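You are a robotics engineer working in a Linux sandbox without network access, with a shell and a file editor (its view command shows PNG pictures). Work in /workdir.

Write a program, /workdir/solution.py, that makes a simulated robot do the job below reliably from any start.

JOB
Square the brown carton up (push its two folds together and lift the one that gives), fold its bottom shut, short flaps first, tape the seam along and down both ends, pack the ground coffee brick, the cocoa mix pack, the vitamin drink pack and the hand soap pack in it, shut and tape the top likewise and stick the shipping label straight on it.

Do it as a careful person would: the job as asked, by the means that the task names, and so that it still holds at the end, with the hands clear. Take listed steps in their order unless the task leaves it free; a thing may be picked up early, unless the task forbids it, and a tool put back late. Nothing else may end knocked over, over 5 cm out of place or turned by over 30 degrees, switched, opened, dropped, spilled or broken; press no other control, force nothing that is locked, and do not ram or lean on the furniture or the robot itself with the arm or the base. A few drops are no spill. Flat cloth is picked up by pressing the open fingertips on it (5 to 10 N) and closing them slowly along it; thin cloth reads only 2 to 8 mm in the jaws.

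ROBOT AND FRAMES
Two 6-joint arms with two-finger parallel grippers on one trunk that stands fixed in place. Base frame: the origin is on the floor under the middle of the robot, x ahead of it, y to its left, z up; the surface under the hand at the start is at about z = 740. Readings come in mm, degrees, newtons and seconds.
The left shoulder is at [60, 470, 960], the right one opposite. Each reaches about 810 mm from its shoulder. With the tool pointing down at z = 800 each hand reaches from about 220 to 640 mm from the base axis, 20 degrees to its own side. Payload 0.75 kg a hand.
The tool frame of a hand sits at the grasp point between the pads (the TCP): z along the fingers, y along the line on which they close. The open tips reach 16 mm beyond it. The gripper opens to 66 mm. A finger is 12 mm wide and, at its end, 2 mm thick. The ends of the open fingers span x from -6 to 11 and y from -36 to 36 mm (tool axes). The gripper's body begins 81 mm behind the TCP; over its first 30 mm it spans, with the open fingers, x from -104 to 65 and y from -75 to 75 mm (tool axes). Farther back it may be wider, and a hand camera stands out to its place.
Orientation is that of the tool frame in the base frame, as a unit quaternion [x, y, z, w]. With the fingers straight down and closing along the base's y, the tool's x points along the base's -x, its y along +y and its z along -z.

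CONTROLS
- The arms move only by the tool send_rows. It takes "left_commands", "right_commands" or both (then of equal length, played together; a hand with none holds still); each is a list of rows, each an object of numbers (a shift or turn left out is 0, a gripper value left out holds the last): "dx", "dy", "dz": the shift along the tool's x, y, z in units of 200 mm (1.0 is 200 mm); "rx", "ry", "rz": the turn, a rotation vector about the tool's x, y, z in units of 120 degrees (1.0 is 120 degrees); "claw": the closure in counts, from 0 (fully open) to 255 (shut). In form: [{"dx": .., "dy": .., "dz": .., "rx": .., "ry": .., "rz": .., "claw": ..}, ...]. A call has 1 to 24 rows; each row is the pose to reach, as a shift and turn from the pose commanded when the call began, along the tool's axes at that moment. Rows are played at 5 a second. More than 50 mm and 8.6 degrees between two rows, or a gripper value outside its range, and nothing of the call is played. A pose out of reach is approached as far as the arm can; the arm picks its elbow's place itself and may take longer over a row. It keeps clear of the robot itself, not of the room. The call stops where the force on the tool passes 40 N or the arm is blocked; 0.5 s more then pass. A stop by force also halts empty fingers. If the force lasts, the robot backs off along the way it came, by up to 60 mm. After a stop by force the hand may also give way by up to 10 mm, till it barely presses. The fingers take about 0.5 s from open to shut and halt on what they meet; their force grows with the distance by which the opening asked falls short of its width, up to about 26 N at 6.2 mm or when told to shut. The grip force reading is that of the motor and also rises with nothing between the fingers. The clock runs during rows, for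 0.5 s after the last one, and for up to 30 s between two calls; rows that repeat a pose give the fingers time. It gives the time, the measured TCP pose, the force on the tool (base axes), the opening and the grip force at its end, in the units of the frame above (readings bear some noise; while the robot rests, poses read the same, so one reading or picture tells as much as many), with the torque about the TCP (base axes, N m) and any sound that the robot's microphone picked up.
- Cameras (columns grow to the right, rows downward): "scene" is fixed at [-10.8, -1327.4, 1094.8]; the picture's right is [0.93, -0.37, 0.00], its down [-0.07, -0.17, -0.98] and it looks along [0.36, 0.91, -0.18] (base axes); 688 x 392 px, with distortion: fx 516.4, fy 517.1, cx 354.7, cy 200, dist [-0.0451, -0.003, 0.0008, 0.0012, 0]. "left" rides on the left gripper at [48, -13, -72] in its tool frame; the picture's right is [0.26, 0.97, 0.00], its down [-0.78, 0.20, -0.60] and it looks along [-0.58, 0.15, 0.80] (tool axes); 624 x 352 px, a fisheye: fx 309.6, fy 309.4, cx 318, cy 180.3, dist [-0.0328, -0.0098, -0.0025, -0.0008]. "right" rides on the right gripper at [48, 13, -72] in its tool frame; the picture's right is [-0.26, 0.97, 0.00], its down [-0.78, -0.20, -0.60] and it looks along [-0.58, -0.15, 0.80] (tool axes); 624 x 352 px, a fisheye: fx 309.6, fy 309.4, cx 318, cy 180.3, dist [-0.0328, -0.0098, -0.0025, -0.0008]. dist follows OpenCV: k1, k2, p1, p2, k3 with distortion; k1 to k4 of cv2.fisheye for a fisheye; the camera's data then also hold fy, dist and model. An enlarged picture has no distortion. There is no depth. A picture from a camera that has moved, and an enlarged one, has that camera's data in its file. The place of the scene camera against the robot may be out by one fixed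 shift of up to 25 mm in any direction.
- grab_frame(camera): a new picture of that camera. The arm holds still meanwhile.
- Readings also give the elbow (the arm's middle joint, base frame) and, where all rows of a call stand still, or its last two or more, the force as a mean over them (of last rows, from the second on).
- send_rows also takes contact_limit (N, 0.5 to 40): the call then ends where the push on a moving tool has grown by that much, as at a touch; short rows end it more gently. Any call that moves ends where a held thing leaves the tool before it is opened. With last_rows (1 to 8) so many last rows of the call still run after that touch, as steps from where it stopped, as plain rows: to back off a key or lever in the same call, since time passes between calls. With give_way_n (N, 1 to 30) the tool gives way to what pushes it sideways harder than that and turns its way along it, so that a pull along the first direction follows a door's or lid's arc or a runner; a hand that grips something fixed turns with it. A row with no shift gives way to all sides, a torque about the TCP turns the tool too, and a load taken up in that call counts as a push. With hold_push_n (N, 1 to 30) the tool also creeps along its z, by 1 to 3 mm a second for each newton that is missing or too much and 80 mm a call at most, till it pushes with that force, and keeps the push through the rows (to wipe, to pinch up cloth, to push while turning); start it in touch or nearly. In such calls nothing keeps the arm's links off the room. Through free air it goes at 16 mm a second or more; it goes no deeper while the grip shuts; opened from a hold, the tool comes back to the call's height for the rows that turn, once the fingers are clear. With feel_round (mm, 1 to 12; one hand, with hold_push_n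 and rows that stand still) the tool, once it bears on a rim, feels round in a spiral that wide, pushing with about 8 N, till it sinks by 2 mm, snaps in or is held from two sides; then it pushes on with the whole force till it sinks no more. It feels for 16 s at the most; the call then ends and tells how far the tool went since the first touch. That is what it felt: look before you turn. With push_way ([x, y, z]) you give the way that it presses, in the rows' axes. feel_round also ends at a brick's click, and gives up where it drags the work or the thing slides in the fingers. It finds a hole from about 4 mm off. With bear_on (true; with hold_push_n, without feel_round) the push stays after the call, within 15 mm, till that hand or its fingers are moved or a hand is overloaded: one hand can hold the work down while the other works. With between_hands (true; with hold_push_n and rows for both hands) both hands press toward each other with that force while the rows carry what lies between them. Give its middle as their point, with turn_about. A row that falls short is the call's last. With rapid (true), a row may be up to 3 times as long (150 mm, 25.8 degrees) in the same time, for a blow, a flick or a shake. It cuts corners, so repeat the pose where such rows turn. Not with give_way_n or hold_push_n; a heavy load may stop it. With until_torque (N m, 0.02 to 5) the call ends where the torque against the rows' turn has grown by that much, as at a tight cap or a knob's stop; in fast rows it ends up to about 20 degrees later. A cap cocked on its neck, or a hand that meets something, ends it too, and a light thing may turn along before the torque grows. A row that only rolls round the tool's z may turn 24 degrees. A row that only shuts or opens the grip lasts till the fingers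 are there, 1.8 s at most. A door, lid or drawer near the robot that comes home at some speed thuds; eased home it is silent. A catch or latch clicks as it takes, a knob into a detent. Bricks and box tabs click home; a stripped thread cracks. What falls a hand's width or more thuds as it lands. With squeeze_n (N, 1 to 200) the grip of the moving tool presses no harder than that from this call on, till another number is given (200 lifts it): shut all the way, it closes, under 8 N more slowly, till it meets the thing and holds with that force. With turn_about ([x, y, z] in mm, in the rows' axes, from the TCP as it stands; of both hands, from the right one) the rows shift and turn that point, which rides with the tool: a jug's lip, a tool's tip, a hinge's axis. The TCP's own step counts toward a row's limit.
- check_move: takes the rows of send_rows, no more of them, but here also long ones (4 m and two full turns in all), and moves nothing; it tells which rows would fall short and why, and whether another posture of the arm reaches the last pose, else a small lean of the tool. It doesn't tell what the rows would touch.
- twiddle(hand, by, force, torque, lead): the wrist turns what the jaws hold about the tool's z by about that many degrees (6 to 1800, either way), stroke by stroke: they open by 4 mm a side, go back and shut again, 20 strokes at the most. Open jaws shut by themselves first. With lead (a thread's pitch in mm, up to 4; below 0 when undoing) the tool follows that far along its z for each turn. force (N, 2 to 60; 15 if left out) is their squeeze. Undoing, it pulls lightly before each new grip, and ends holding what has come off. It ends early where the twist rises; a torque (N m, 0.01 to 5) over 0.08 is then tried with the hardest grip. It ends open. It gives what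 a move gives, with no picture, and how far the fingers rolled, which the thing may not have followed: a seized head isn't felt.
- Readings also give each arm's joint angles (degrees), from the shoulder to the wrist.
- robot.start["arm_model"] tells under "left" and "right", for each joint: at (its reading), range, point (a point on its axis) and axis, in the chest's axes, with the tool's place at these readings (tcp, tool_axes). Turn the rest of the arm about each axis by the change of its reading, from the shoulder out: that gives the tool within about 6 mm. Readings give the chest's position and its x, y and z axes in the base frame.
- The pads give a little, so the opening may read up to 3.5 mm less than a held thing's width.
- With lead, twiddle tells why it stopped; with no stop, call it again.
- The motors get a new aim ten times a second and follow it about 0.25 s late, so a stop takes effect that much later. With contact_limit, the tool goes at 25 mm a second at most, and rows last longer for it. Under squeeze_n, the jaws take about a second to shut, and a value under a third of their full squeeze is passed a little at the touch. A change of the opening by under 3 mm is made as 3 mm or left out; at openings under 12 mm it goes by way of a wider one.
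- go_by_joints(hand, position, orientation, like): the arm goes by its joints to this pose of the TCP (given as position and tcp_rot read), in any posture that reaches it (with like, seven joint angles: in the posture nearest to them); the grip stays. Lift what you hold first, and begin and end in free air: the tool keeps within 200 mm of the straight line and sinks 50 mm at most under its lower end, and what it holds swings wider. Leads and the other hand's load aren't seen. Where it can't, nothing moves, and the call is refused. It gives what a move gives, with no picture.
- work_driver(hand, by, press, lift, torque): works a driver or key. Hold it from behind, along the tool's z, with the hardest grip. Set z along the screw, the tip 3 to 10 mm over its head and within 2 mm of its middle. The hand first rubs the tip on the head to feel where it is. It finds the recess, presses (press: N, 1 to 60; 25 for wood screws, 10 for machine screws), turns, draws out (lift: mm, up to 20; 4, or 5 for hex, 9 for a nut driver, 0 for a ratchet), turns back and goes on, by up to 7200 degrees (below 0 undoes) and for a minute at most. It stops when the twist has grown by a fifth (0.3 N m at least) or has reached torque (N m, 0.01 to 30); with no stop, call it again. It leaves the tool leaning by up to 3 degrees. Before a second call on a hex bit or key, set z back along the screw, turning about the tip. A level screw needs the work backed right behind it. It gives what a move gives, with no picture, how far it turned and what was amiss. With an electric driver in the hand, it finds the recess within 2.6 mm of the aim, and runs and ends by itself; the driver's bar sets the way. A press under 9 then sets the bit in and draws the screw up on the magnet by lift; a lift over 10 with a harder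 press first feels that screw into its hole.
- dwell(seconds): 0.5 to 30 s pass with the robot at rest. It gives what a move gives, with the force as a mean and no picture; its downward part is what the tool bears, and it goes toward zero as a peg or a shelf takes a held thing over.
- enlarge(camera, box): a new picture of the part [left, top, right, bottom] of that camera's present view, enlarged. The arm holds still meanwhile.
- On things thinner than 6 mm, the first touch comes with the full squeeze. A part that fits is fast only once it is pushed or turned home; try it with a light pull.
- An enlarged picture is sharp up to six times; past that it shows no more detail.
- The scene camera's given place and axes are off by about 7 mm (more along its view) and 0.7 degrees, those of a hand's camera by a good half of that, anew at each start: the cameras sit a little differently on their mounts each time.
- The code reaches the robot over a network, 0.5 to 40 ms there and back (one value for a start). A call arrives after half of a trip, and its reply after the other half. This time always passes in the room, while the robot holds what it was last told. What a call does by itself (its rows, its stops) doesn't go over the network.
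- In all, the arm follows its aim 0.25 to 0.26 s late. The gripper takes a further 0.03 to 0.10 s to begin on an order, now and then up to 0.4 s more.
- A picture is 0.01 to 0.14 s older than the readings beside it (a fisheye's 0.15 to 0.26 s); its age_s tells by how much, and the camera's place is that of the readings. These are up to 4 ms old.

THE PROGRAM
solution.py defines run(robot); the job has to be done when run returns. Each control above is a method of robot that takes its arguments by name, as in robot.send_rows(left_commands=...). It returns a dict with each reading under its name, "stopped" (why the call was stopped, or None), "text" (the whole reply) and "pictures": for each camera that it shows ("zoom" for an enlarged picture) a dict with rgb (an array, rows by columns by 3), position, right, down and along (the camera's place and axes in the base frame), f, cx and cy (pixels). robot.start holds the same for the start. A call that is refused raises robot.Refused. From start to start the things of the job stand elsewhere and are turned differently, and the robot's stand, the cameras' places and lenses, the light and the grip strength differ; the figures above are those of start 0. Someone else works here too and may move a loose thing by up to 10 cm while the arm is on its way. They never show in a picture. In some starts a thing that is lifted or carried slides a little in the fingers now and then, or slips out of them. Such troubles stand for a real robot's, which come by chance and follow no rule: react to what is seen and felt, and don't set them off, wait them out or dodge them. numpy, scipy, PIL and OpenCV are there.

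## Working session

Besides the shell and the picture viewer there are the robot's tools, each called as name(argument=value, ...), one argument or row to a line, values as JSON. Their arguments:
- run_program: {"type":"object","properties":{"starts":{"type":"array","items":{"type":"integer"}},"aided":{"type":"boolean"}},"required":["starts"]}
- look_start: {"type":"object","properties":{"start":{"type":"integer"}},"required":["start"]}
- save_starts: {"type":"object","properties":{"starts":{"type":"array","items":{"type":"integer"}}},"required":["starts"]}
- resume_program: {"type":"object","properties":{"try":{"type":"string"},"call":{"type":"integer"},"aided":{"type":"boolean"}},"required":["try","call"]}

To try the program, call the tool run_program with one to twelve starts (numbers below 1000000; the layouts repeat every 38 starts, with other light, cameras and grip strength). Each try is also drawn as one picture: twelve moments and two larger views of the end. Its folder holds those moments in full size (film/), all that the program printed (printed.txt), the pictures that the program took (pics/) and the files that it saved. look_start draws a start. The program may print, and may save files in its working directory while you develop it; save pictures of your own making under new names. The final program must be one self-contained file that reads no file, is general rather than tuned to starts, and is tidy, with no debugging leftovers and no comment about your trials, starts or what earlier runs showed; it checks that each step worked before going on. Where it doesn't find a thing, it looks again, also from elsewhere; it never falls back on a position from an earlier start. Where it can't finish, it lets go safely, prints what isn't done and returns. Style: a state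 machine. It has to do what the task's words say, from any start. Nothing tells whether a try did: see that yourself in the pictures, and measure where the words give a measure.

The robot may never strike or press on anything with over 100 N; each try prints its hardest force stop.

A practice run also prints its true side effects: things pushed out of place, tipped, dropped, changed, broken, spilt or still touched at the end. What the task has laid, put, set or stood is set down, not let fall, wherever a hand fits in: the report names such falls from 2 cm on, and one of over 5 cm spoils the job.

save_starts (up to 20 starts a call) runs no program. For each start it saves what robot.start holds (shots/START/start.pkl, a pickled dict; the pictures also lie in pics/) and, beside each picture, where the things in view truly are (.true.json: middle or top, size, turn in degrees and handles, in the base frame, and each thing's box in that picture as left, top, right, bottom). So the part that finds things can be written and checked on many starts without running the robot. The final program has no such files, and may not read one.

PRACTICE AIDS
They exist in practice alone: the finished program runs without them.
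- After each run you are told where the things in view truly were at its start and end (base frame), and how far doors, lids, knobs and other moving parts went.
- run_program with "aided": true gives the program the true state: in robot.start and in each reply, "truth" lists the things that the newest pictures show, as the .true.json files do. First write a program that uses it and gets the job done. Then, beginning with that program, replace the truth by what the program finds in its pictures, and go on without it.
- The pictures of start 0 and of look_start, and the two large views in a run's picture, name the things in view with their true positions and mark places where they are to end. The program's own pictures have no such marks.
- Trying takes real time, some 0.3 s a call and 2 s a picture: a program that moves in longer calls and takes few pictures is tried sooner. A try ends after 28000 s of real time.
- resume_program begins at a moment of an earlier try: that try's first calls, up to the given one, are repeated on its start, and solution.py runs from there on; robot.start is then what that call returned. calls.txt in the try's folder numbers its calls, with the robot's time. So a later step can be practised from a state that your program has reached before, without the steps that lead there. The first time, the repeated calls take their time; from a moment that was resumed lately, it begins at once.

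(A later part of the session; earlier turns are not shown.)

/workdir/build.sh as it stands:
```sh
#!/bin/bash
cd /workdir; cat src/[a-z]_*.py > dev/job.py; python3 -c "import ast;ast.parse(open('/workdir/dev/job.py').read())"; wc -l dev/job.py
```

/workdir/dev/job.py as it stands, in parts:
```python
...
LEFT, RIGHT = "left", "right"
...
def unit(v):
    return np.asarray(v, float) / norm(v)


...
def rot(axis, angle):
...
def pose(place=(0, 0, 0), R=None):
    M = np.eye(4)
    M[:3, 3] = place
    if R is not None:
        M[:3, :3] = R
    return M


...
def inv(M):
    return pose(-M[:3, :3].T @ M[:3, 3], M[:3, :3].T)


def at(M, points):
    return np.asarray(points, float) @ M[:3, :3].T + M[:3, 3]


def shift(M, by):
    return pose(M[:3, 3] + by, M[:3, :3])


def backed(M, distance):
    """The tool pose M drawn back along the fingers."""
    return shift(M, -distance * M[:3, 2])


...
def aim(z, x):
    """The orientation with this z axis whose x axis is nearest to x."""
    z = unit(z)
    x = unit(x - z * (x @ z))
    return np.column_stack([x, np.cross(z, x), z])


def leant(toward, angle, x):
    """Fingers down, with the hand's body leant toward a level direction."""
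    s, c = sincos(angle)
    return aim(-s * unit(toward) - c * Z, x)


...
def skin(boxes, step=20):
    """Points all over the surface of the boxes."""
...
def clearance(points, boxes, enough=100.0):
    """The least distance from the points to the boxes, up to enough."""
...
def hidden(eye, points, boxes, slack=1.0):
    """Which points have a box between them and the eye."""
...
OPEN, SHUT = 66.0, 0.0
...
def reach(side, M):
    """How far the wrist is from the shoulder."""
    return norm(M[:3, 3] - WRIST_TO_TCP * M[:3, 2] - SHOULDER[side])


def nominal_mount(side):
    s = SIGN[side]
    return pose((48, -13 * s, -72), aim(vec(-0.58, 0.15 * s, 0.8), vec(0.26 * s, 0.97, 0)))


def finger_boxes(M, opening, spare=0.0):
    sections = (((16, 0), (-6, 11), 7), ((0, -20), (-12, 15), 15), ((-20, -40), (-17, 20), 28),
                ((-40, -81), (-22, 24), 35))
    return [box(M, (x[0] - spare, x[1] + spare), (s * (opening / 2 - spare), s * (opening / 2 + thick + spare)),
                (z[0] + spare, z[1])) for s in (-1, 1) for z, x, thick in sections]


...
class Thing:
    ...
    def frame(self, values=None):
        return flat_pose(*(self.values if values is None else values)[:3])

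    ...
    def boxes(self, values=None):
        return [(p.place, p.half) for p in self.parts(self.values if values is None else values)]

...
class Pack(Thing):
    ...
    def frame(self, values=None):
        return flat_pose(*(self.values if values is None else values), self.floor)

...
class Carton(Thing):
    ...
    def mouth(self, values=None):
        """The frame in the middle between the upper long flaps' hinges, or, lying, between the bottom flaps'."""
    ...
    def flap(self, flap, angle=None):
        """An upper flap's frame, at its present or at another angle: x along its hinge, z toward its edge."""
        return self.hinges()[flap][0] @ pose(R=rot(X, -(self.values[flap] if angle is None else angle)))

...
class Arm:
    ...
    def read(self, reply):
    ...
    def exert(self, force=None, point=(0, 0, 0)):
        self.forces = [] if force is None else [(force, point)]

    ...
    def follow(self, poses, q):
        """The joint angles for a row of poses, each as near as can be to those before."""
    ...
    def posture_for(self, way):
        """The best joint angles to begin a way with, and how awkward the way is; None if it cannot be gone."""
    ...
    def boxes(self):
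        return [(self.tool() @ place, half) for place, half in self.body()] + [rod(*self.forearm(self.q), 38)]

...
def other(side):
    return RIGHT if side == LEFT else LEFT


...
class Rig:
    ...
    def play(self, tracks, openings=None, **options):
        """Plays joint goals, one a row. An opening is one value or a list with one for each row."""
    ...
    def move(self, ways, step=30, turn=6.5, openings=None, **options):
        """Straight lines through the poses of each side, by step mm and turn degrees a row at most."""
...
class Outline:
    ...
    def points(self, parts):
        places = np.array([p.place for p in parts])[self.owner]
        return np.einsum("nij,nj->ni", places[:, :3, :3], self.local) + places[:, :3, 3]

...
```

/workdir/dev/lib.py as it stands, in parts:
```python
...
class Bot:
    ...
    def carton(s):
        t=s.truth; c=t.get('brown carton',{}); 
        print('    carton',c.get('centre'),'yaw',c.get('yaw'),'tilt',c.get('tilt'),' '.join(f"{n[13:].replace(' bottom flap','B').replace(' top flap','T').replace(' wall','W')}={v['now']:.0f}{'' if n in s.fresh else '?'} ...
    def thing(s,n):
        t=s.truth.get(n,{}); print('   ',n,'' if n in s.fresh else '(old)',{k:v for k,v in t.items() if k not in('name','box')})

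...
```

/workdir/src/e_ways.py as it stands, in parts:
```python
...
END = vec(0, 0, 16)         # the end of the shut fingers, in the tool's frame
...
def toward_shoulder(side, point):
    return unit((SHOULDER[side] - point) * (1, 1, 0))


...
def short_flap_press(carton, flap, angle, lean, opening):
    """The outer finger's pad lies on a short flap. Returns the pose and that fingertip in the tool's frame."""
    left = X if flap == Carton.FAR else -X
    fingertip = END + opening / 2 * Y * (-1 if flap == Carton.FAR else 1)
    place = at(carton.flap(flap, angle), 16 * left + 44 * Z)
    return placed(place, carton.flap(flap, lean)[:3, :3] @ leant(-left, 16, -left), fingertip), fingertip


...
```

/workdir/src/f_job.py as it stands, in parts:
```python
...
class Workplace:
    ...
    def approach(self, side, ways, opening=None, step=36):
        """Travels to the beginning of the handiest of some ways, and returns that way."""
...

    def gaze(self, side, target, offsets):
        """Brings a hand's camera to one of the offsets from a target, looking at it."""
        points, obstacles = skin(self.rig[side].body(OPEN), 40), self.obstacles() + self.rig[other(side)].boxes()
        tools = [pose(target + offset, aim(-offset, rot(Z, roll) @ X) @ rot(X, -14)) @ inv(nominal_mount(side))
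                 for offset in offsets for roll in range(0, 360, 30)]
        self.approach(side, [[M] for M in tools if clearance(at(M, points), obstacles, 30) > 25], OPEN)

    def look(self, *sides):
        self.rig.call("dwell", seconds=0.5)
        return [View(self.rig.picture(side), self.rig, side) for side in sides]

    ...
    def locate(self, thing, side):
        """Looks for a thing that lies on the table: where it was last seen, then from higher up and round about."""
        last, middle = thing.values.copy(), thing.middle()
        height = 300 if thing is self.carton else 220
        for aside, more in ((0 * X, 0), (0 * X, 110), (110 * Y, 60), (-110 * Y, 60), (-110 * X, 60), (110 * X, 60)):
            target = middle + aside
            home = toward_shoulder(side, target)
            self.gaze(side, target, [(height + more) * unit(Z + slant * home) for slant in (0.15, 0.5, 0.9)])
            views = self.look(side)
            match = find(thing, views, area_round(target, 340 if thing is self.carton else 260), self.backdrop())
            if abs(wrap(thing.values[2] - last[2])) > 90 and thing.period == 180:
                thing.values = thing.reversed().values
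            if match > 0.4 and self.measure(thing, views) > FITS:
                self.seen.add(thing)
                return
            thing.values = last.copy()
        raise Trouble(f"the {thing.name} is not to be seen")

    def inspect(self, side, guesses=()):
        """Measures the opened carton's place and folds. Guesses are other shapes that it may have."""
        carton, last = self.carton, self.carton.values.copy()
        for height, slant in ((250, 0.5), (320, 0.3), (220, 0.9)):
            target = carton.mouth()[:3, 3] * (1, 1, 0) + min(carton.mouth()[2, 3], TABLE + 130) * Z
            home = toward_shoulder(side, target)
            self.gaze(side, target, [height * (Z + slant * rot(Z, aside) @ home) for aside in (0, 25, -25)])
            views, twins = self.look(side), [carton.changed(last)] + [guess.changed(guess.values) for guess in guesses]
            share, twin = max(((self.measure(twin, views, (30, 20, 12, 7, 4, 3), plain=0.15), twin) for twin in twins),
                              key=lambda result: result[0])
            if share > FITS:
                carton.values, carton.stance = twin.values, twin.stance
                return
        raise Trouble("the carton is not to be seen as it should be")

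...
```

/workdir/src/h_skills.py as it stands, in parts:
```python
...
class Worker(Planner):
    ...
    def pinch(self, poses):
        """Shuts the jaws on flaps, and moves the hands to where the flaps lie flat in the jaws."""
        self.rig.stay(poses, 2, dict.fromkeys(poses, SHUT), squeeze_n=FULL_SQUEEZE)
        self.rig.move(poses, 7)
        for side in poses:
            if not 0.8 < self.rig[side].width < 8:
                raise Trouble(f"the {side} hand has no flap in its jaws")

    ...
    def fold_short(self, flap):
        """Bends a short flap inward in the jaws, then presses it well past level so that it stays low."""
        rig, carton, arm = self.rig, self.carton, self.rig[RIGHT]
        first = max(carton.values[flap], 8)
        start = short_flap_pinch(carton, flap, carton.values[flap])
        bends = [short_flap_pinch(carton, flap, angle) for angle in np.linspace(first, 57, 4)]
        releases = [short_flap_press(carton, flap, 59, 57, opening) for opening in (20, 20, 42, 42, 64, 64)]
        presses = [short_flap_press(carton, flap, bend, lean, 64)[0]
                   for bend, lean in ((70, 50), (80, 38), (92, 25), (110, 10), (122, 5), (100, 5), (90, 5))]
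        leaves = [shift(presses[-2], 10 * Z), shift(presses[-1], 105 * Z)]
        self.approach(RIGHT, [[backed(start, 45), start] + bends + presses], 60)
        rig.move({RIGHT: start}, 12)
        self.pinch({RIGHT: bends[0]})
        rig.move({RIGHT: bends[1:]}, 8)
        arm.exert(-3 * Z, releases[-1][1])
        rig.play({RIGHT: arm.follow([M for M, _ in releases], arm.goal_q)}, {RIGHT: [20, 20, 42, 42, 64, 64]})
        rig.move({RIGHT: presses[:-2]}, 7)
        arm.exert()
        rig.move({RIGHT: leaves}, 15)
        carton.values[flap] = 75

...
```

```bash
cd /workdir && cat dev/dev.py dev/cfg.py dev/exp.py solution.py sh.sh an/erect.py dev/draw.py
```

```text
from exp import *
import cfg
def true_place(T,t):
    if isinstance(t,Pack): a=T[t.name]; return vec(*a['centre'][:2],a['yaw'])
    if isinstance(t,Carton): a=T['brown carton']; return vec(*a['centre'][:2],a['yaw'])
    if isinstance(t,Feeder): a=T['shipping label']; return vec(*a['centre'][:2],a['yaw']+90)
    a=T['red tape gun']; return vec(*at(flat_pose(*a['centre'][:2],a['yaw']),[142,-51,0])[:2],a['yaw'])
def i_(v): return str(np.round(v).astype(int).tolist()).replace(' ','')
class DevRig(Rig):
    def send(s,steps,options):
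        try: Rig.send(s,steps,options)
        finally: DevRig.job.trace(steps)
class Dev(Job):
    def say(s,*a): print(f'  {s.rig.robot.n}',*a,flush=True)
    def look(s,*sides):
        spy=s.rig.robot; V=Job.look(s,*sides)
        meta=[dict(side=v.arm.side,png=cv2.imencode('.png',spy.pics[v.arm.side]['rgb'])[1],f=v.focus[0],fy=v.focus[1],cx=v.middle[0],cy=v.middle[1],dist=v.distortion[-2::-1]) for i,v in enumerate(V)]
        os.makedirs('looks',exist_ok=True); pickle.dump((snapshot(s),meta),open(f'looks/{spy.n:04d}.pkl','wb')); return V
    def measure(s,thing,views,*a,**k):
        v0=thing.values.copy(); ok=Job.measure(s,thing,views,*a,**k); T=s.rig.robot.truth; e=''
        try:
            if isinstance(thing,Held): e='err'+i_(at(thing.frame(),at(inv(thing.thing.frame()),thing.thing.middle()))-T[thing.name.replace('tape gun','red tape gun')]['centre'])
            elif isinstance(thing,Carton) and s.carton.stance!='flat': return ok
            else: d=thing.values[:3]-true_place(T,thing); d[2]=wrap(d[2],180); e='err'+i_(d)
        except KeyError: pass
        s.say('see',thing.name[:6],('' if ok>FITS else 'BAD ')+'%d/%d'%s.support,i_(thing.values),'by',i_(thing.values-v0),e); return ok
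    def true_carton(s):
        T=s.rig.robot.truth; a=T.get('brown carton')
        if not a: return ''
        o=f"T{i_(a['centre'])} yaw {a['yaw']:.0f} tilt {a['tilt']:.0f} "
        o+=' '.join(f"{n.split()[2][0]}{n.split()[3][0].upper()}{v['now']:.0f}" for n,v in sorted(T.items()) if 'now' in v and n.startswith('brown') and abs(v['now'])>.9 and ('wall' not in n or 'left' in n))
        return o
    def trace(s,steps):
        spy=s.rig.robot
        if s.state.name not in cfg.TRACE: return
        if cfg.PICS:
            r=spy.enlarge(camera='scene',box=cfg.PICS); cv2.imwrite(f'v_{spy.n:04d}.png',r['pictures']['zoom']['rgb'][...,::-1])
        F=inv(s.carton.frame() if s.carton.lies() else s.carton.mouth()); o=''
        for k in steps: a=s.rig[k]; o+=f"{k[0]}{i_(at(F@a.tool(),END))} lag{i_(F[:3,:3]@a.lag())} F{i_(F[:3,:3]@a.force)} w{a.width:.0f} "
        s.say(o,s.true_carton())
    def step(s):
        DevRig.job=s; s.rig.__class__=DevRig
        spy=s.rig.robot; os.makedirs('ck',exist_ok=True); open(f'ck/{spy.n:04d}_{s.state.name}_t{spy.clock:.0f}.pkl','wb').write(snapshot(s))
        print(f'{spy.n} t={spy.clock:.0f} {s.state.name}',flush=True)
        if s.state.name in cfg.STOP and spy.n!=s.first: raise SystemError('stop')
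        return Job.step(s)
    def true_values(s):
        T=s.rig.robot.truth; a=T['brown carton']; c=s.carton; th=T['brown carton left wall']['now']
        if c.lies(): return np.r_[a['centre'][:2],a['yaw'],th,0,0,0,0]
        end='top' if c.stance=='upright' else 'bottom'; yaw=wrap(a['yaw'],180); th=180-th if end=='top' else th; sn,cs=sincos(th)
        mid=vec(*a['centre'])-rot(Z,yaw)@vec(75*cs,75*sn+1.8,0); names=('right','left','front','back') if end=='top' else ('left','right','front','back')
        return np.r_[mid[:2],yaw,th,[T.get(f'brown carton {n} {end} flap',{'now':np.nan})['now'] for n in names]]
    def inspect(s,side,guesses=()):
        try: Job.inspect(s,side,guesses)
        except Trouble as e:
            if not cfg.HELP: raise
            s.say('NOT SEEN',e)
        t=s.true_values(); s.say('inspected',i_(s.carton.values),'err',i_(np.nan_to_num(s.carton.values-t)),'tilt',s.rig.robot.truth['brown carton']['tilt'])
        if cfg.HELP: s.carton.values=np.where(np.isnan(t),s.carton.values,t)
def run(robot):
    if robot.start.get('clock',0)>0:
        def d(f):
            if abs(int(f.split('_t')[-1][:-4])-robot.start['clock'])>4: return 1e9
            j=pickle.load(open(f,'rb'))[0]; return round(sum(norm(j.rig[k].reported[:3,3]-robot.start[k+'_position']) for k in SIDES),1) if 'left_position' in robot.start else 0
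        f=min(sorted(glob.glob('/workdir/runs/*/ck/*'),reverse=True),key=d); j,truth=pickle.load(open(f,'rb')); print(d(f),end=' ')
        if d(f)>8: raise Exception('no checkpoint')
        print('from',f); j.rig.robot=Spy(robot,int(f.split('/')[-1][:4]),truth); j.visits.clear()
    else: j=Dev(Spy(robot))
    j.first=j.rig.robot.n
    try: j.run()
    except SystemError: pass
import trial
if hasattr(trial,'patch'): trial.patch(Dev)
STOP=(); TRACE=('SET_RIGHT','STAND_UP','FOLD_SHORT_FLAPS','FOLD_LONG_FLAPS'); PICS=None; HELP=True
"""Practice harness round job.Job: checkpoints, logs of the views, comparison with the truth."""
import pickle, time, os, glob, importlib
import job
from job import *
np.set_printoptions(precision=1,suppress=True,linewidth=190)
class Spy:
    def __init__(s,robot,n=0,truth=None):
        s.robot=robot; s.n=n; s.start=robot.start; s.Refused=robot.Refused; s.truth=truth or {}; s.fresh=set(); s.pics={}; s.clock=robot.start.get('clock',0); s.note(robot.start)
    def note(s,r):
        if 'truth' in r:
            for t in r['truth']: s.truth[t['name']]=t
            s.fresh={t['name'] for t in r['truth']}
        s.clock=r.get('clock',s.clock)
    def __getattr__(s,name):
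        def f(**kw):
            s.n+=1; r=getattr(s.robot,name)(**kw); s.note(r); s.pics.update(r.get('pictures') or {})
            for l in r['text'].split('\n'):
                if l.startswith(('stopped','heard')) or 'out of reach' in l or 'itself' in l: print(f'   ! {s.n} {l[:130]}')
            return r
        return f
def snapshot(j):
    spy=j.rig.robot; j.rig.robot=None; b=pickle.dumps((j,spy.truth)); j.rig.robot=spy; return b
def run(robot):
    import dev
    dev.run(robot)
import sys
sys.path.insert(0,'/workdir/dev')
def run(robot):
    import exp, contextlib, traceback
    with open('out.txt','w') as f, contextlib.redirect_stdout(f):
        try: exp.run(robot)
        except Exception: print(traceback.format_exc()[-900:])
#!/bin/bash
# usage: sh.sh [number of runs] [grep -v pattern] : newest runs' prints
for n in $(ls /workdir/runs | cut -d_ -f1 | sort -u | tail -${1:-1}); do
for d in /workdir/runs/${n}_*; do echo "== $(basename $d)"; cat $d/out.txt $d/printed.txt | grep -Ev "${2:-^$}|^  File|^    [a-z^~]|^    +[~^]" | cut -c1-170; done; done
import sys; sys.path.insert(0,'/workdir/dev')
from off import *
def load(f):
    j,T,V=look(f); j.rig.robot=type('S',(),dict(truth=T))(); t=j.true_values(); return j,V,np.where(np.isnan(t),j.carton.values,t)
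if __name__=='__main__':
    ims=[]
    for f in sorted(glob.glob('/workdir/runs/072*/looks/*'))[:6]:
        j,V,t=load(f); c=j.carton.changed(t); print(f[-8:],i_(t),i_(j.carton.values)); ims.append(overlay(V[0],[c],plain=.5))
    sheet(ims,2)
from job import *
from PIL import Image
def overlay(view,things,scale=1,screens=(),radius=4,plain=0,tint=None):
    im=view.rgb.copy()
    if tint: im=im*.4+view.tint(tint)[...,None]*150
    im[cv2.Canny(view.free.astype(np.uint8)*255,1,2)>0]=(0,0,255)
    im=cv2.resize(im.clip(0,255).astype(np.uint8),None,fx=scale,fy=scale,interpolation=cv2.INTER_CUBIC)
    for t in things:
        o=Outline(view,t,[b for u in things if u is not t for b in u.boxes()]+list(screens))
        if len(o.pixels)<4: continue
        off,ok=o.edges(radius,plain)
        for p,d,k in zip(o.pixels,off,ok): cv2.circle(im,tuple(int(x) for x in np.round((p+.5)*scale-.5)),1,(0,255,0) if k and abs(d)<1.5 else (255,0,255),-1)
    return im
def sheet(ims,cols,f='/workdir/pics/s.png',scale=1):
    ims=list(ims); ims+=[0*ims[0]]*(-len(ims)%cols); im=np.vstack([np.hstack(ims[i:i+cols]) for i in range(0,len(ims),cols)])
    Image.fromarray(cv2.resize(im,None,fx=scale,fy=scale,interpolation=cv2.INTER_AREA)).save(f)
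def ortho(views,z,screens=()):
    P=np.stack(np.meshgrid(np.arange(1000,50,-4.),np.arange(800,-1000,-4.),[z],indexing='ij'),-1)[:,:,0]; S=[]
    for v in views:
        c=sample(v.rgb,v.project(P)); c[~v.sees(P.reshape(-1,3),screens).reshape(P.shape[:2])]=np.nan; S.append(c)
    import warnings
    with warnings.catch_warnings():
        warnings.simplefilter('ignore'); im=np.nan_to_num(np.nanmedian(S,0)).astype(np.uint8)
    for x in range(100,1000,100): im[(1000-x)//4,::4]=255
    for y in range(-900,800,100): im[::4 if y else 1,(800-y)//4]=255
    return im
```

```bash
cd /workdir && cat dev/steps.py; ls dev runs | head -120
```

```text
from lib import *
import lib
L,R_='left','right'
DRY=hasattr(lib,'DRY')
def fr(b,end):
    if DRY: return b.mem['dry']
    return frame(b,end)
def spread_left(b,F):
    c,u,v=F; h=c+77*v; ax=np.cross(Z,v)
    G0=T(h+58*Z,leant(-u,24,-1))
    def G(phi): return about(G0,h,ax,phi)
    A=T(G0[:3,3],G(14)[:3,:3])
    W=[A@T([0,0,-45]),A,G(14),G(40),G(60),G(80),G(60),G(40)]
    goto(b,L,W,60,0); b.move(left=W[1],v=12); b.move(left=W[2],v=4,claws={L:[110,160,210,255]}); b.grip(L,255)
    ok(b,b.move(left=W[3:],v=10)); b.grip(L,100); b.move(left=[W[-1]@T([0,0,-50]),shift(W[-1]@T([0,0,-60]),[0,110,30])])
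def short(b,F,sg):
    """sg 1 far, -1 near"""
    c,u,v=F; k=R_; n=-sg*u; h=c+sg*110*u-4*Z+18*v; ax=np.cross(Z,n)
    G0=T(h+60*Z,leant(-v,16,-1))
    def G(phi): return about(G0,h,ax,phi)
    sy=-np.sign(G0[:3,1]@n)
    def Fg(w): return np.array([0,w/2*sy,16])
    def P(phi,r,l,w,y=0): return tip(arc(h,n,phi,r)-y*v,G(l)[:3,:3],Fg(w))
    A=T(G0[:3,3],G(8)[:3,:3])
    W1=[A@T([0,0,-42]),A,G(8),G(25),G(57)]
    W2=[P(59,44,57,w) for w in (20,42,64)]
    W3=[P(phi,r,le,64,3) for phi,r,le in ((70,44,50),(80,44,38),(92,44,25),(110,44,10),(122,44,5))]
    W4=[shift(P(100,48,5,64,3),10*Z),shift(P(90,48,5,64,3),105*Z)]
    goto(b,k,W1+W2+W3+W4,60,0); ok(b,b.move(right=W1[1:3],v=12)); b.grip(k,255)
    ok(b,b.move(right=W1[3:],v=8))
    b.push[k]=[(-3*Z,Fg(0))]
    b.rows({k:[W2[0]]*2+[W2[1]]*2+[W2[2]]*2},{k:[178,178,93,93,8,8]})
    b.push[k]=[(-3*Z,Fg(64))]
    ok(b,b.move(right=W3,v=7,hold=1)); fs(b,'deep'); b.push[k]=[]
    b.move(right=W4,v=15); fs(b,'short')
def longs(b,F):
    c,u,v=F; k=R_; l=L
    b.move(right=shift(b.des[k],-170*v+15*Z),claws={k:255})
    s,co=sc(30); R=rot(u,-15)@aimx(s*u-co*Z,-v); Fg=np.array([0,34*np.sign(R[:,1]@u),16])
    W=[tip(c+a*u+36*v+z*Z,R,Fg) for a,z in ((58,110),(58,45),(54,15),(47,-2))]
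    goto(b,l,W,0,0); b.move(left=W[1],v=12); b.push[l]=[(-4*Z,END)]; b.move(left=W[2],v=6); b.push[l]=[(-8*Z,END)]; b.move(left=W[3],v=5); fs(b,'hold')
    c,u,v=fr(b,b.mem['end']); h=c-75*v+35*u; R=leant(-v,45,1)
    def P(phi,r=58): s,co=sc(phi); return tip(arc(h,v,phi,r)+7*(-co*v+s*Z),R,END)
    W=[shift(P(0),-30*v+60*Z),shift(P(0),-15*v)]+[P(a) for a in range(0,91,15)]
    goto(b,k,W,255,0); b.move(right=W[1],v=12); ok(b,b.move(right=W[2:6],v=6))
    b.push[k]=[(-4*Z+3*v,END)]; ok(b,b.move(right=W[6:8],v=6)); b.push[k]=[(-9*Z,END)]; b.move(right=W[8],v=5); fs(b,'right long')
    b.push[l]=[]; b.move(left=[b.des[l]@T([0,0,-90]),shift(b.des[l]@T([0,0,-90]),60*v+30*Z)],v=14)
    h=c+75*v-45*u; R=rot(v,-15)@leant(v,40,1)
    def P(phi,r=58): s,co=sc(phi); return tip(arc(h,-v,phi,r)+7*(co*v+s*Z),R,END)
    W=[shift(P(-36),45*v+80*Z),shift(P(-36),40*v),P(-36),P(-15)]+[P(a) for a in range(0,91,15)]
    goto(b,l,W,255,0); b.move(left=W[1:3],v=12); ok(b,b.move(left=W[3:-2],v=7))
    b.push[l]=[(-6*Z,END)]; b.move(left=W[-2:],v=6); fs(b,'shut')
    b.push[l]=[]; b.move(left=shift(b.des[l],15*v+75*Z),v=12)
    R=rot(Z,-20)@leant(-u,38,-1)
    W=[tip(c-62*u+z*Z,R,END) for z in (75,55,3)]
    goto(b,l,W,0,0); b.move(left=W[1],v=12); b.push[l]=[(-10*Z,END)]; b.move(left=W[2],v=7)
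    b.push[k]=[]; b.move(right=shift(b.des[k],-100*v+110*Z),v=20); fs(b,'span')
def fetch_gun(b):
    k=R_; G=gunframe(b.truth['red tape gun']); s,co=sc(30); H=T([-40-142,34,-10],aimx([s,0,-co],X)); b.mem['H']=H; b.mem['G0']=G
    W=[shift(G@H,[0,0,150]),G@H@T([0,0,-50]),G@H]
    goto(b,k,W,90,60); b.move(right=W,v=20); b.grip(k,255); b.mem['biasright']=np.array([-2,0,11.]); b.move(right=shift(W[-1],[0,0,200]),v=15)
def gunpose(b,F,a,z,al): c,u,v=F; return gunat(c+a*u+z*Z,-u,al)@b.mem['H']
def put_gun(b):
    k=R_; G=b.mem['G0']; H=b.mem['H']; W=[shift(G@H,200*Z),shift(G@H,30*Z),shift(G@H,-2*Z)]
    b.push[k]=[]; b.mem['biasright']=np.array([0,0,6.]); goto(b,k,W,None,60); b.move(right=W[1],v=20); b.move(right=W[2],v=6)
    b.mem['biasright']=0*Z; b.move(right=W[2]); b.grip(k,90,3); b.move(right=[G@H@T([0,0,-50]),shift(G@H,200*Z)],v=20)
def clamps(C,sgx,pitch,gap,up=1):
    """C: frame at the clamp axis (x=u,y=v); up: housing up (1) or down"""
    out={}
    for k,sg in ((L,1),(R_,-1)):
        s,c=sc(pitch); z=-sg*c*Y-s*Z; R=aimx(z,-up*Z); t=np.array([-6. if up*pitch>0 else 11. if pitch else 0,0,16])
        if abs(pitch)<1: t=np.array([2.5,0,16])
        M=T(sg*(78.7+gap)*Y,R)@T(-np.array([2.5,0,16]))
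        out[k]=C@shift(M,sg*Y*(8.5*abs(s)))
    return out
def claw(w): return float(np.clip(255*(1-w/66),0,255))
def settle(b,**W):
    for i in range(2):
        e={k:M[:3,3]-b.pose(k)[:3,3] for k,M in W.items()}
        if DRY or max(np.linalg.norm(x) for x in e.values())<2: break
        for k in e: b.mem['bias'+k]=b.mem.get('bias'+k,0)+e[k]
        b.move(**W)
    print('   settle',i,{k[0]:(b.mem.get('bias'+k),M[:3,3]-b.pose(k)[:3,3]) for k,M in W.items()})
def packframe(b,name):
    t=b.truth[name]; return T(t['centre'],rot(Z,t['yaw'])),np.array(t['size'])
def above(k,M,z,reach=560):
    """M lifted to height z, leant toward the shoulder as far as the reach asks"""
    M=T([*M[:2,3],z],M[:3,:3]); d=unit((SH[k]-M[:3,3])*[1,1,0])
    for a in range(0,50,2):
        N=about(M,M[:3,3],np.cross(Z,d),a)
        if np.linalg.norm(ap(N,[0,0,-200])-SH[k])<reach: break
    return N
def carry(b,name,D,lean=0,off=0,high=980):
    """D: pose of the pack's middle at the end; its x is the tool's x"""
    k=L; P,sz=packframe(b,name); s,c=sc(lean); H=T([off,0,sz[2]/2-3],aimx([s,0,-c],X))
    opts=[]
    for f in (0,180):
        G=P@T(R=rot(Z,f))@H; E=D@H; W=[shift(G,45*Z),G,above(k,G,high)]
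        for q in b.ik(k,G):
            for qe in b.ik(k,E):
                if min(margin(q),margin(qe))>8 and q[4]>0 and qe[4]>0: opts.append((np.abs(q-qe).sum()+.3*np.abs(q-b.q(k)).sum()+3*max(0,70-q[2]),f,q,qe,W))
    _,f,q,qe,W=min(opts,key=lambda o:o[0]); E=D@H; print('   carry',name,np.round(q),np.round(qe))
    b.swing(k,W[2],like=q,claws={k:claw(sz[1]+14)}); b.move(left=W[0],v=25); settle(b,left=W[0]); ok(b,b.move(left=W[1],v=10))
    b.grip(k,255,2,squeeze_n=10); print('   grip',b.width(k),b.r['left_grip_force'],b.lag(k)); b.move(left=shift(W[1],40*Z),v=10); print('   lifted',b.force(k),b.lag(k))
    E1=shift(E,(95 if high>950 else 50)*Z)
    b.move(left=W[2],v=25); b.swing(k,above(k,E,high),like=qe); b.move(left=E1,v=20); settle(b,left=E1); b.pic('scene'); b.pic(k,name='l')
    print('   in hand',ap(b.pose(k)@inv(H),[0,0,0])-b.truth[name]['centre'])
    ok(b,b.move(left=shift(E,25*Z),v=15)); settle(b,left=b.des[k]); ok(b,b.move(left=E,v=6)); print('   down',b.force(k),b.lag(k))
    b.grip(k,claw(sz[1]+10),3); b.move(left=[E@T([0,0,-30]),E1,above(k,E,high)],v=15); b.pic(k); b.thing(name); print('   aimed',D[:3,3])
def flapholds(C,phi,lean=14):
    """both hands on the long flaps, spread by phi"""
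    out={}
    for k,sg in ((L,1),(R_,-1)):
        G=T([0,sg*77,58],leant(-X,20 if sg>0 else -5,-1)); ax=np.cross(Z,sg*Y); h=np.array([0,sg*77,0])
        out[k]=C@T(about(G,h,ax,phi)[:3,3],about(G,h,ax,max(phi,lean))[:3,:3])
    return out
def cframe(F): c,u,v=F; return T(c,np.column_stack([u,v,Z]))
def back(w,d): return {k:M@T([0,0,-d]) for k,M in w.items()}
def up(w,d): return {k:shift(M,d*Z) for k,M in w.items()}
dev:
__pycache__
cal18.pkl
cam.py
cfg.py
dev.py
draw.py
exp.py
exp_survey.py
fitcam.py
job.py
kin.py
lib.py
off.py
steps.py
trial.py

runs:
002_start0
003_start0
004_start18
005_start18
006_start18
007_start18
007_start5
008_start18
009_start19
010_start19
011_start19
012_start19
013_start18
014_start18
015_start18
016_start18
017_start18
018_start18
019_start18
020_start18
021_start18
022_start18
023_start18
024_start18
025_start18
026_start18
027_start18
028_start18
029_start18
030_start18
031_start18
032_start18
033_start18
034_start18
035_start18
036_start18
037_start18
038_start18
039_start18
040_start18
041_start18
042_start18
043_start18
044_start18
045_start18
046_start18
047_start18
048_start18
049_start18
050_start18
051_start18
052_start18
053_start18
054_start18
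055_start18
056_start1
056_start13
056_start3
056_start6
057_start0
057_start13
057_start15
057_start17
057_start3
057_start5
057_start6
057_start9
058_start10
058_start2
058_start4
058_start8
059_start0
059_start13
059_start2
059_start4
060_start13
061_start13
062_start13
063_start13
064_start13
065_start13
066_start13
067_start13
068_start0
068_start13
068_start4
069_start13
070_start13
071_start13
072_start13
```

```bash
cd /workdir && python - <<'E'
import re
def sub(f,a,b):
    s=open(f).read(); assert s.count(a)==1,(f,a,s.count(a)); open(f,'w').write(s.replace(a,b))
s=open('src/f_job.py').read()
a=s.index('    def gaze('); b=s.index('    def look(')
s=s[:a]+'''    def gaze(self, side, points, offsets):
        """Brings a hand's camera to one of the offsets from some points, with as many of them in view as can be."""
        arm, mount = self.rig[side], nominal_mount(side)
        body, obstacles = skin(arm.body(SHUT), 40), self.obstacles() + self.rig[other(side)].boxes()
        fingers, options = finger_boxes(inv(mount), SHUT, 2), []
        for offset, roll, pan in itertools.product(offsets, range(0, 360, 30), (-27, 27)):
            camera = pose(points.mean(0) + offset, aim(-offset, rot(Z, roll) @ X) @ rot(X, -5) @ rot(Y, pan))
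            local, M = at(inv(camera), points), camera @ inv(mount)
            shown = (np.abs(np.arctan2(local[:, :2], local[:, 2:])) < (0.92, 0.6)).all(1) & ~hidden(0 * Z, local, fingers)
            if reach(side, M) < 575 and clearance(at(M, body), obstacles, 30) > 25 and arm.posture_for([M]):
                options.append((shown.mean(), M))
        most = max((share for share, _ in options), default=0)
        self.approach(side, [[M] for share, M in options if share > most - 0.08], SHUT)

'''+s[b:]
s=s.replace("self.gaze(side, target, [(height + more)","self.gaze(side, skin(thing.boxes(), 500) + aside, [(height + more)")
a=s.index('        for height, slant in ((250'); b=s.index('            views, twins')
s=s[:a]+'''        home = toward_shoulder(side, carton.mouth()[:3, 3])
        for distance, slant in ((390, 0.7), (420, 0.45), (360, 1.2)):
            self.gaze(side, skin(carton.boxes(), 500),
                      [distance * unit(Z + slant * rot(Z, aside) @ home) for aside in (0, 25, -25)])
'''+s[b:]
open('src/f_job.py','w').write(s)
s=open('src/h_skills.py').read()
a=s.index('        releases = ['); b=s.index('        carton.values[flap] = 75')
s=s[:a]+'''        stages = np.array([(59, 55, 14), (59, 55, 14), (62, 51, 18), (65, 47, 23), (68, 43, 30), (72, 38, 37), (77, 32, 44),
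                           (84, 25, 51), (92, 18, 58), (101, 13, 60), (110, 8, 60), (117, 6, 60), (124, 5, 60), (124, 5, 60)])
        presses = [short_flap_press(carton, flap, *stage) for stage in stages]
        leaves = [shift(short_flap_press(carton, flap, bend, 5, 60), up * Z) for bend, up in ((100, 10), (90, 105))]
        self.approach(RIGHT, [[backed(start, 45), start] + bends + presses], 60)
        rig.move({RIGHT: start}, 12)
        self.pinch({RIGHT: bends[0]})
        rig.move({RIGHT: bends[1:]}, 8)
        arm.exert(-3 * Z, END)
        rig.play({RIGHT: arm.follow(presses, arm.goal_q)}, {RIGHT: list(stages[:, 2])})
        arm.exert()
        rig.move({RIGHT: leaves}, 15)
'''+s[b:]
open('src/h_skills.py','w').write(s)
sub('src/e_ways.py',"""short flap. Returns the pose and that fingertip in the tool's frame.""","short flap.")
sub('src/e_ways.py',"leant(-left, 16, -left), fingertip), fingertip","leant(-left, 16, -left), fingertip)")
E
./build.sh; echo "STOP=(); TRACE=('FOLD_SHORT_FLAPS','FOLD_LONG_FLAPS'); PICS=None; HELP=True" > dev/cfg.py
```

```text
1952 dev/job.py
```

resume_program(
  try="072_start13",
  call=214,
  aided=true,
)

```text
start 13: the program ran to its end; ended at 475 s after 45 calls; force stops 0; side effects: wj carton back bottom is still touched; wj carton front bottom is still touched; picture: runs/073_start13/film.png
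truly, at the start (base frame, mm): brown carton middle [380.0, -203.0, 742.0], turned 23.0 degrees; ground coffee brick middle [338.0, 23.0, 760.0], turned 2.0 degrees; brown carton inside top [398.0, -244.0, 818.0], turned 23.0 degrees; cocoa mix pack middle [322.0, 152.0, 758.0], turned -155.0 degrees; vitamin drink pack middle [494.0, 144.0, 755.0], turned 96.0 degrees; hand soap pack middle [437.0, 304.0, 755.0], turned -178.0 degrees; shipping label middle [603.0, 86.0, 815.0], turned -110.0 degrees; brown carton left wall middle [348.0, -216.0, 748.0], turned to 2.0 degrees (shut 90.0, open 0.0); brown carton left bottom flap middle [381.0, -295.0, 748.0], turned to 0.0 degrees (shut 90.0, open 0.0); brown carton front bottom flap middle [415.0, -285.0, 742.0], turned to 0.0 degrees (shut 90.0, open 0.0); brown carton left top flap middle [315.0, -138.0, 748.0], turned to 0.0 degrees (shut 90.0, open 0.0); brown carton back wall middle [518.0, -144.0, 751.0], turned to 178.0 degrees (shut 90.0, open 0.0); brown carton front top flap middle [346.0, -121.0, 742.0], turned to 0.0 degrees (shut 90.0, open 0.0); brown carton back bottom flap middle [553.0, -226.0, 751.0], turned to 0.0 degrees (shut 90.0, open 0.0); brown carton back top flap middle [484.0, -62.0, 751.0], turned to 0.0 degrees (shut 90.0, open 0.0); brown carton right bottom flap middle [584.0, -209.0, 744.0], turned to -0.0 degrees (shut 90.0, open 0.0)
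truly, at the end (base frame, mm): brown carton middle [417.0, -13.0, 866.0], turned 166.0 degrees; ground coffee brick middle [555.0, 326.0, 760.0], turned 0.0 degrees; brown carton inside top [399.0, -87.0, 911.0], turned 166.0 degrees; cocoa mix pack middle [316.0, 329.0, 758.0], turned -179.0 degrees; vitamin drink pack middle [494.0, 144.0, 755.0], turned 96.0 degrees; hand soap pack middle [437.0, 304.0, 755.0], turned -178.0 degrees; shipping label middle [603.0, 86.0, 815.0], turned -110.0 degrees; brown carton right bottom flap middle [325.0, -70.0, 913.0], turned to 90.0 degrees (shut 90.0, open 0.0); brown carton back bottom flap middle [385.0, -124.0, 917.0], turned to 90.3 degrees (shut 90.0, open 0.0); brown carton front bottom flap middle [408.0, -50.0, 917.0], turned to 90.3 degrees (shut 90.0, open 0.0); brown carton right wall middle [288.0, -59.0, 866.0], turned to 88.2 degrees (shut 90.0, open 0.0); brown carton back wall middle [375.0, -160.0, 866.0], turned to 91.8 degrees (shut 90.0, open 0.0); brown carton left bottom flap middle [468.0, -104.0, 913.0], turned to 90.0 degrees (shut 90.0, open 0.0); brown carton right top flap middle [288.0, -59.0, 781.0], turned to 0.0 degrees (shut 90.0, open 0.0); brown carton back top flap middle [376.0, -157.0, 778.0], turned to 5.0 degrees (shut 90.0, open 0.0); brown carton front top flap middle [418.0, -12.0, 778.0], turned to -1.2 degrees (shut 90.0, open 0.0)
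truly, parts that move: brown carton left wall turns from 90 (shut) to 0 (open) degrees: 2 at the start, 2 to 88.9 on the way, 88.2 at the end; brown carton left bottom flap turns from 90 (shut) to 0 (open) degrees: 0 at the start, 0 to 135.7 on the way, 90 at the end; brown carton front bottom flap turns from 90 (shut) to 0 (open) degrees: 0 at the start, -54 to 90.3 on the way, 90.3 at the end; brown carton left top flap turns from 90 (shut) to 0 (open) degrees: 0 at the start, 0 to 0.2 on the way, 0.2 at the end; brown carton back wall turns from 90 (shut) to 0 (open) degrees: 178 at the start, 91.1 to 178 on the way, 91.8 at the end; brown carton front top flap turns from 90 (shut) to 0 (open) degrees: 0 at the start, -1.2 to 4 on the way, -1.2 at the end; brown carton back bottom flap turns from 90 (shut) to 0 (open) degrees: 0 at the start, -53.7 to 90.3 on the way, 90.3 at the end; brown carton back top flap turns from 90 (shut) to 0 (open) degrees: 0 at the start, -1.6 to 5 on the way, 5 at the end
```

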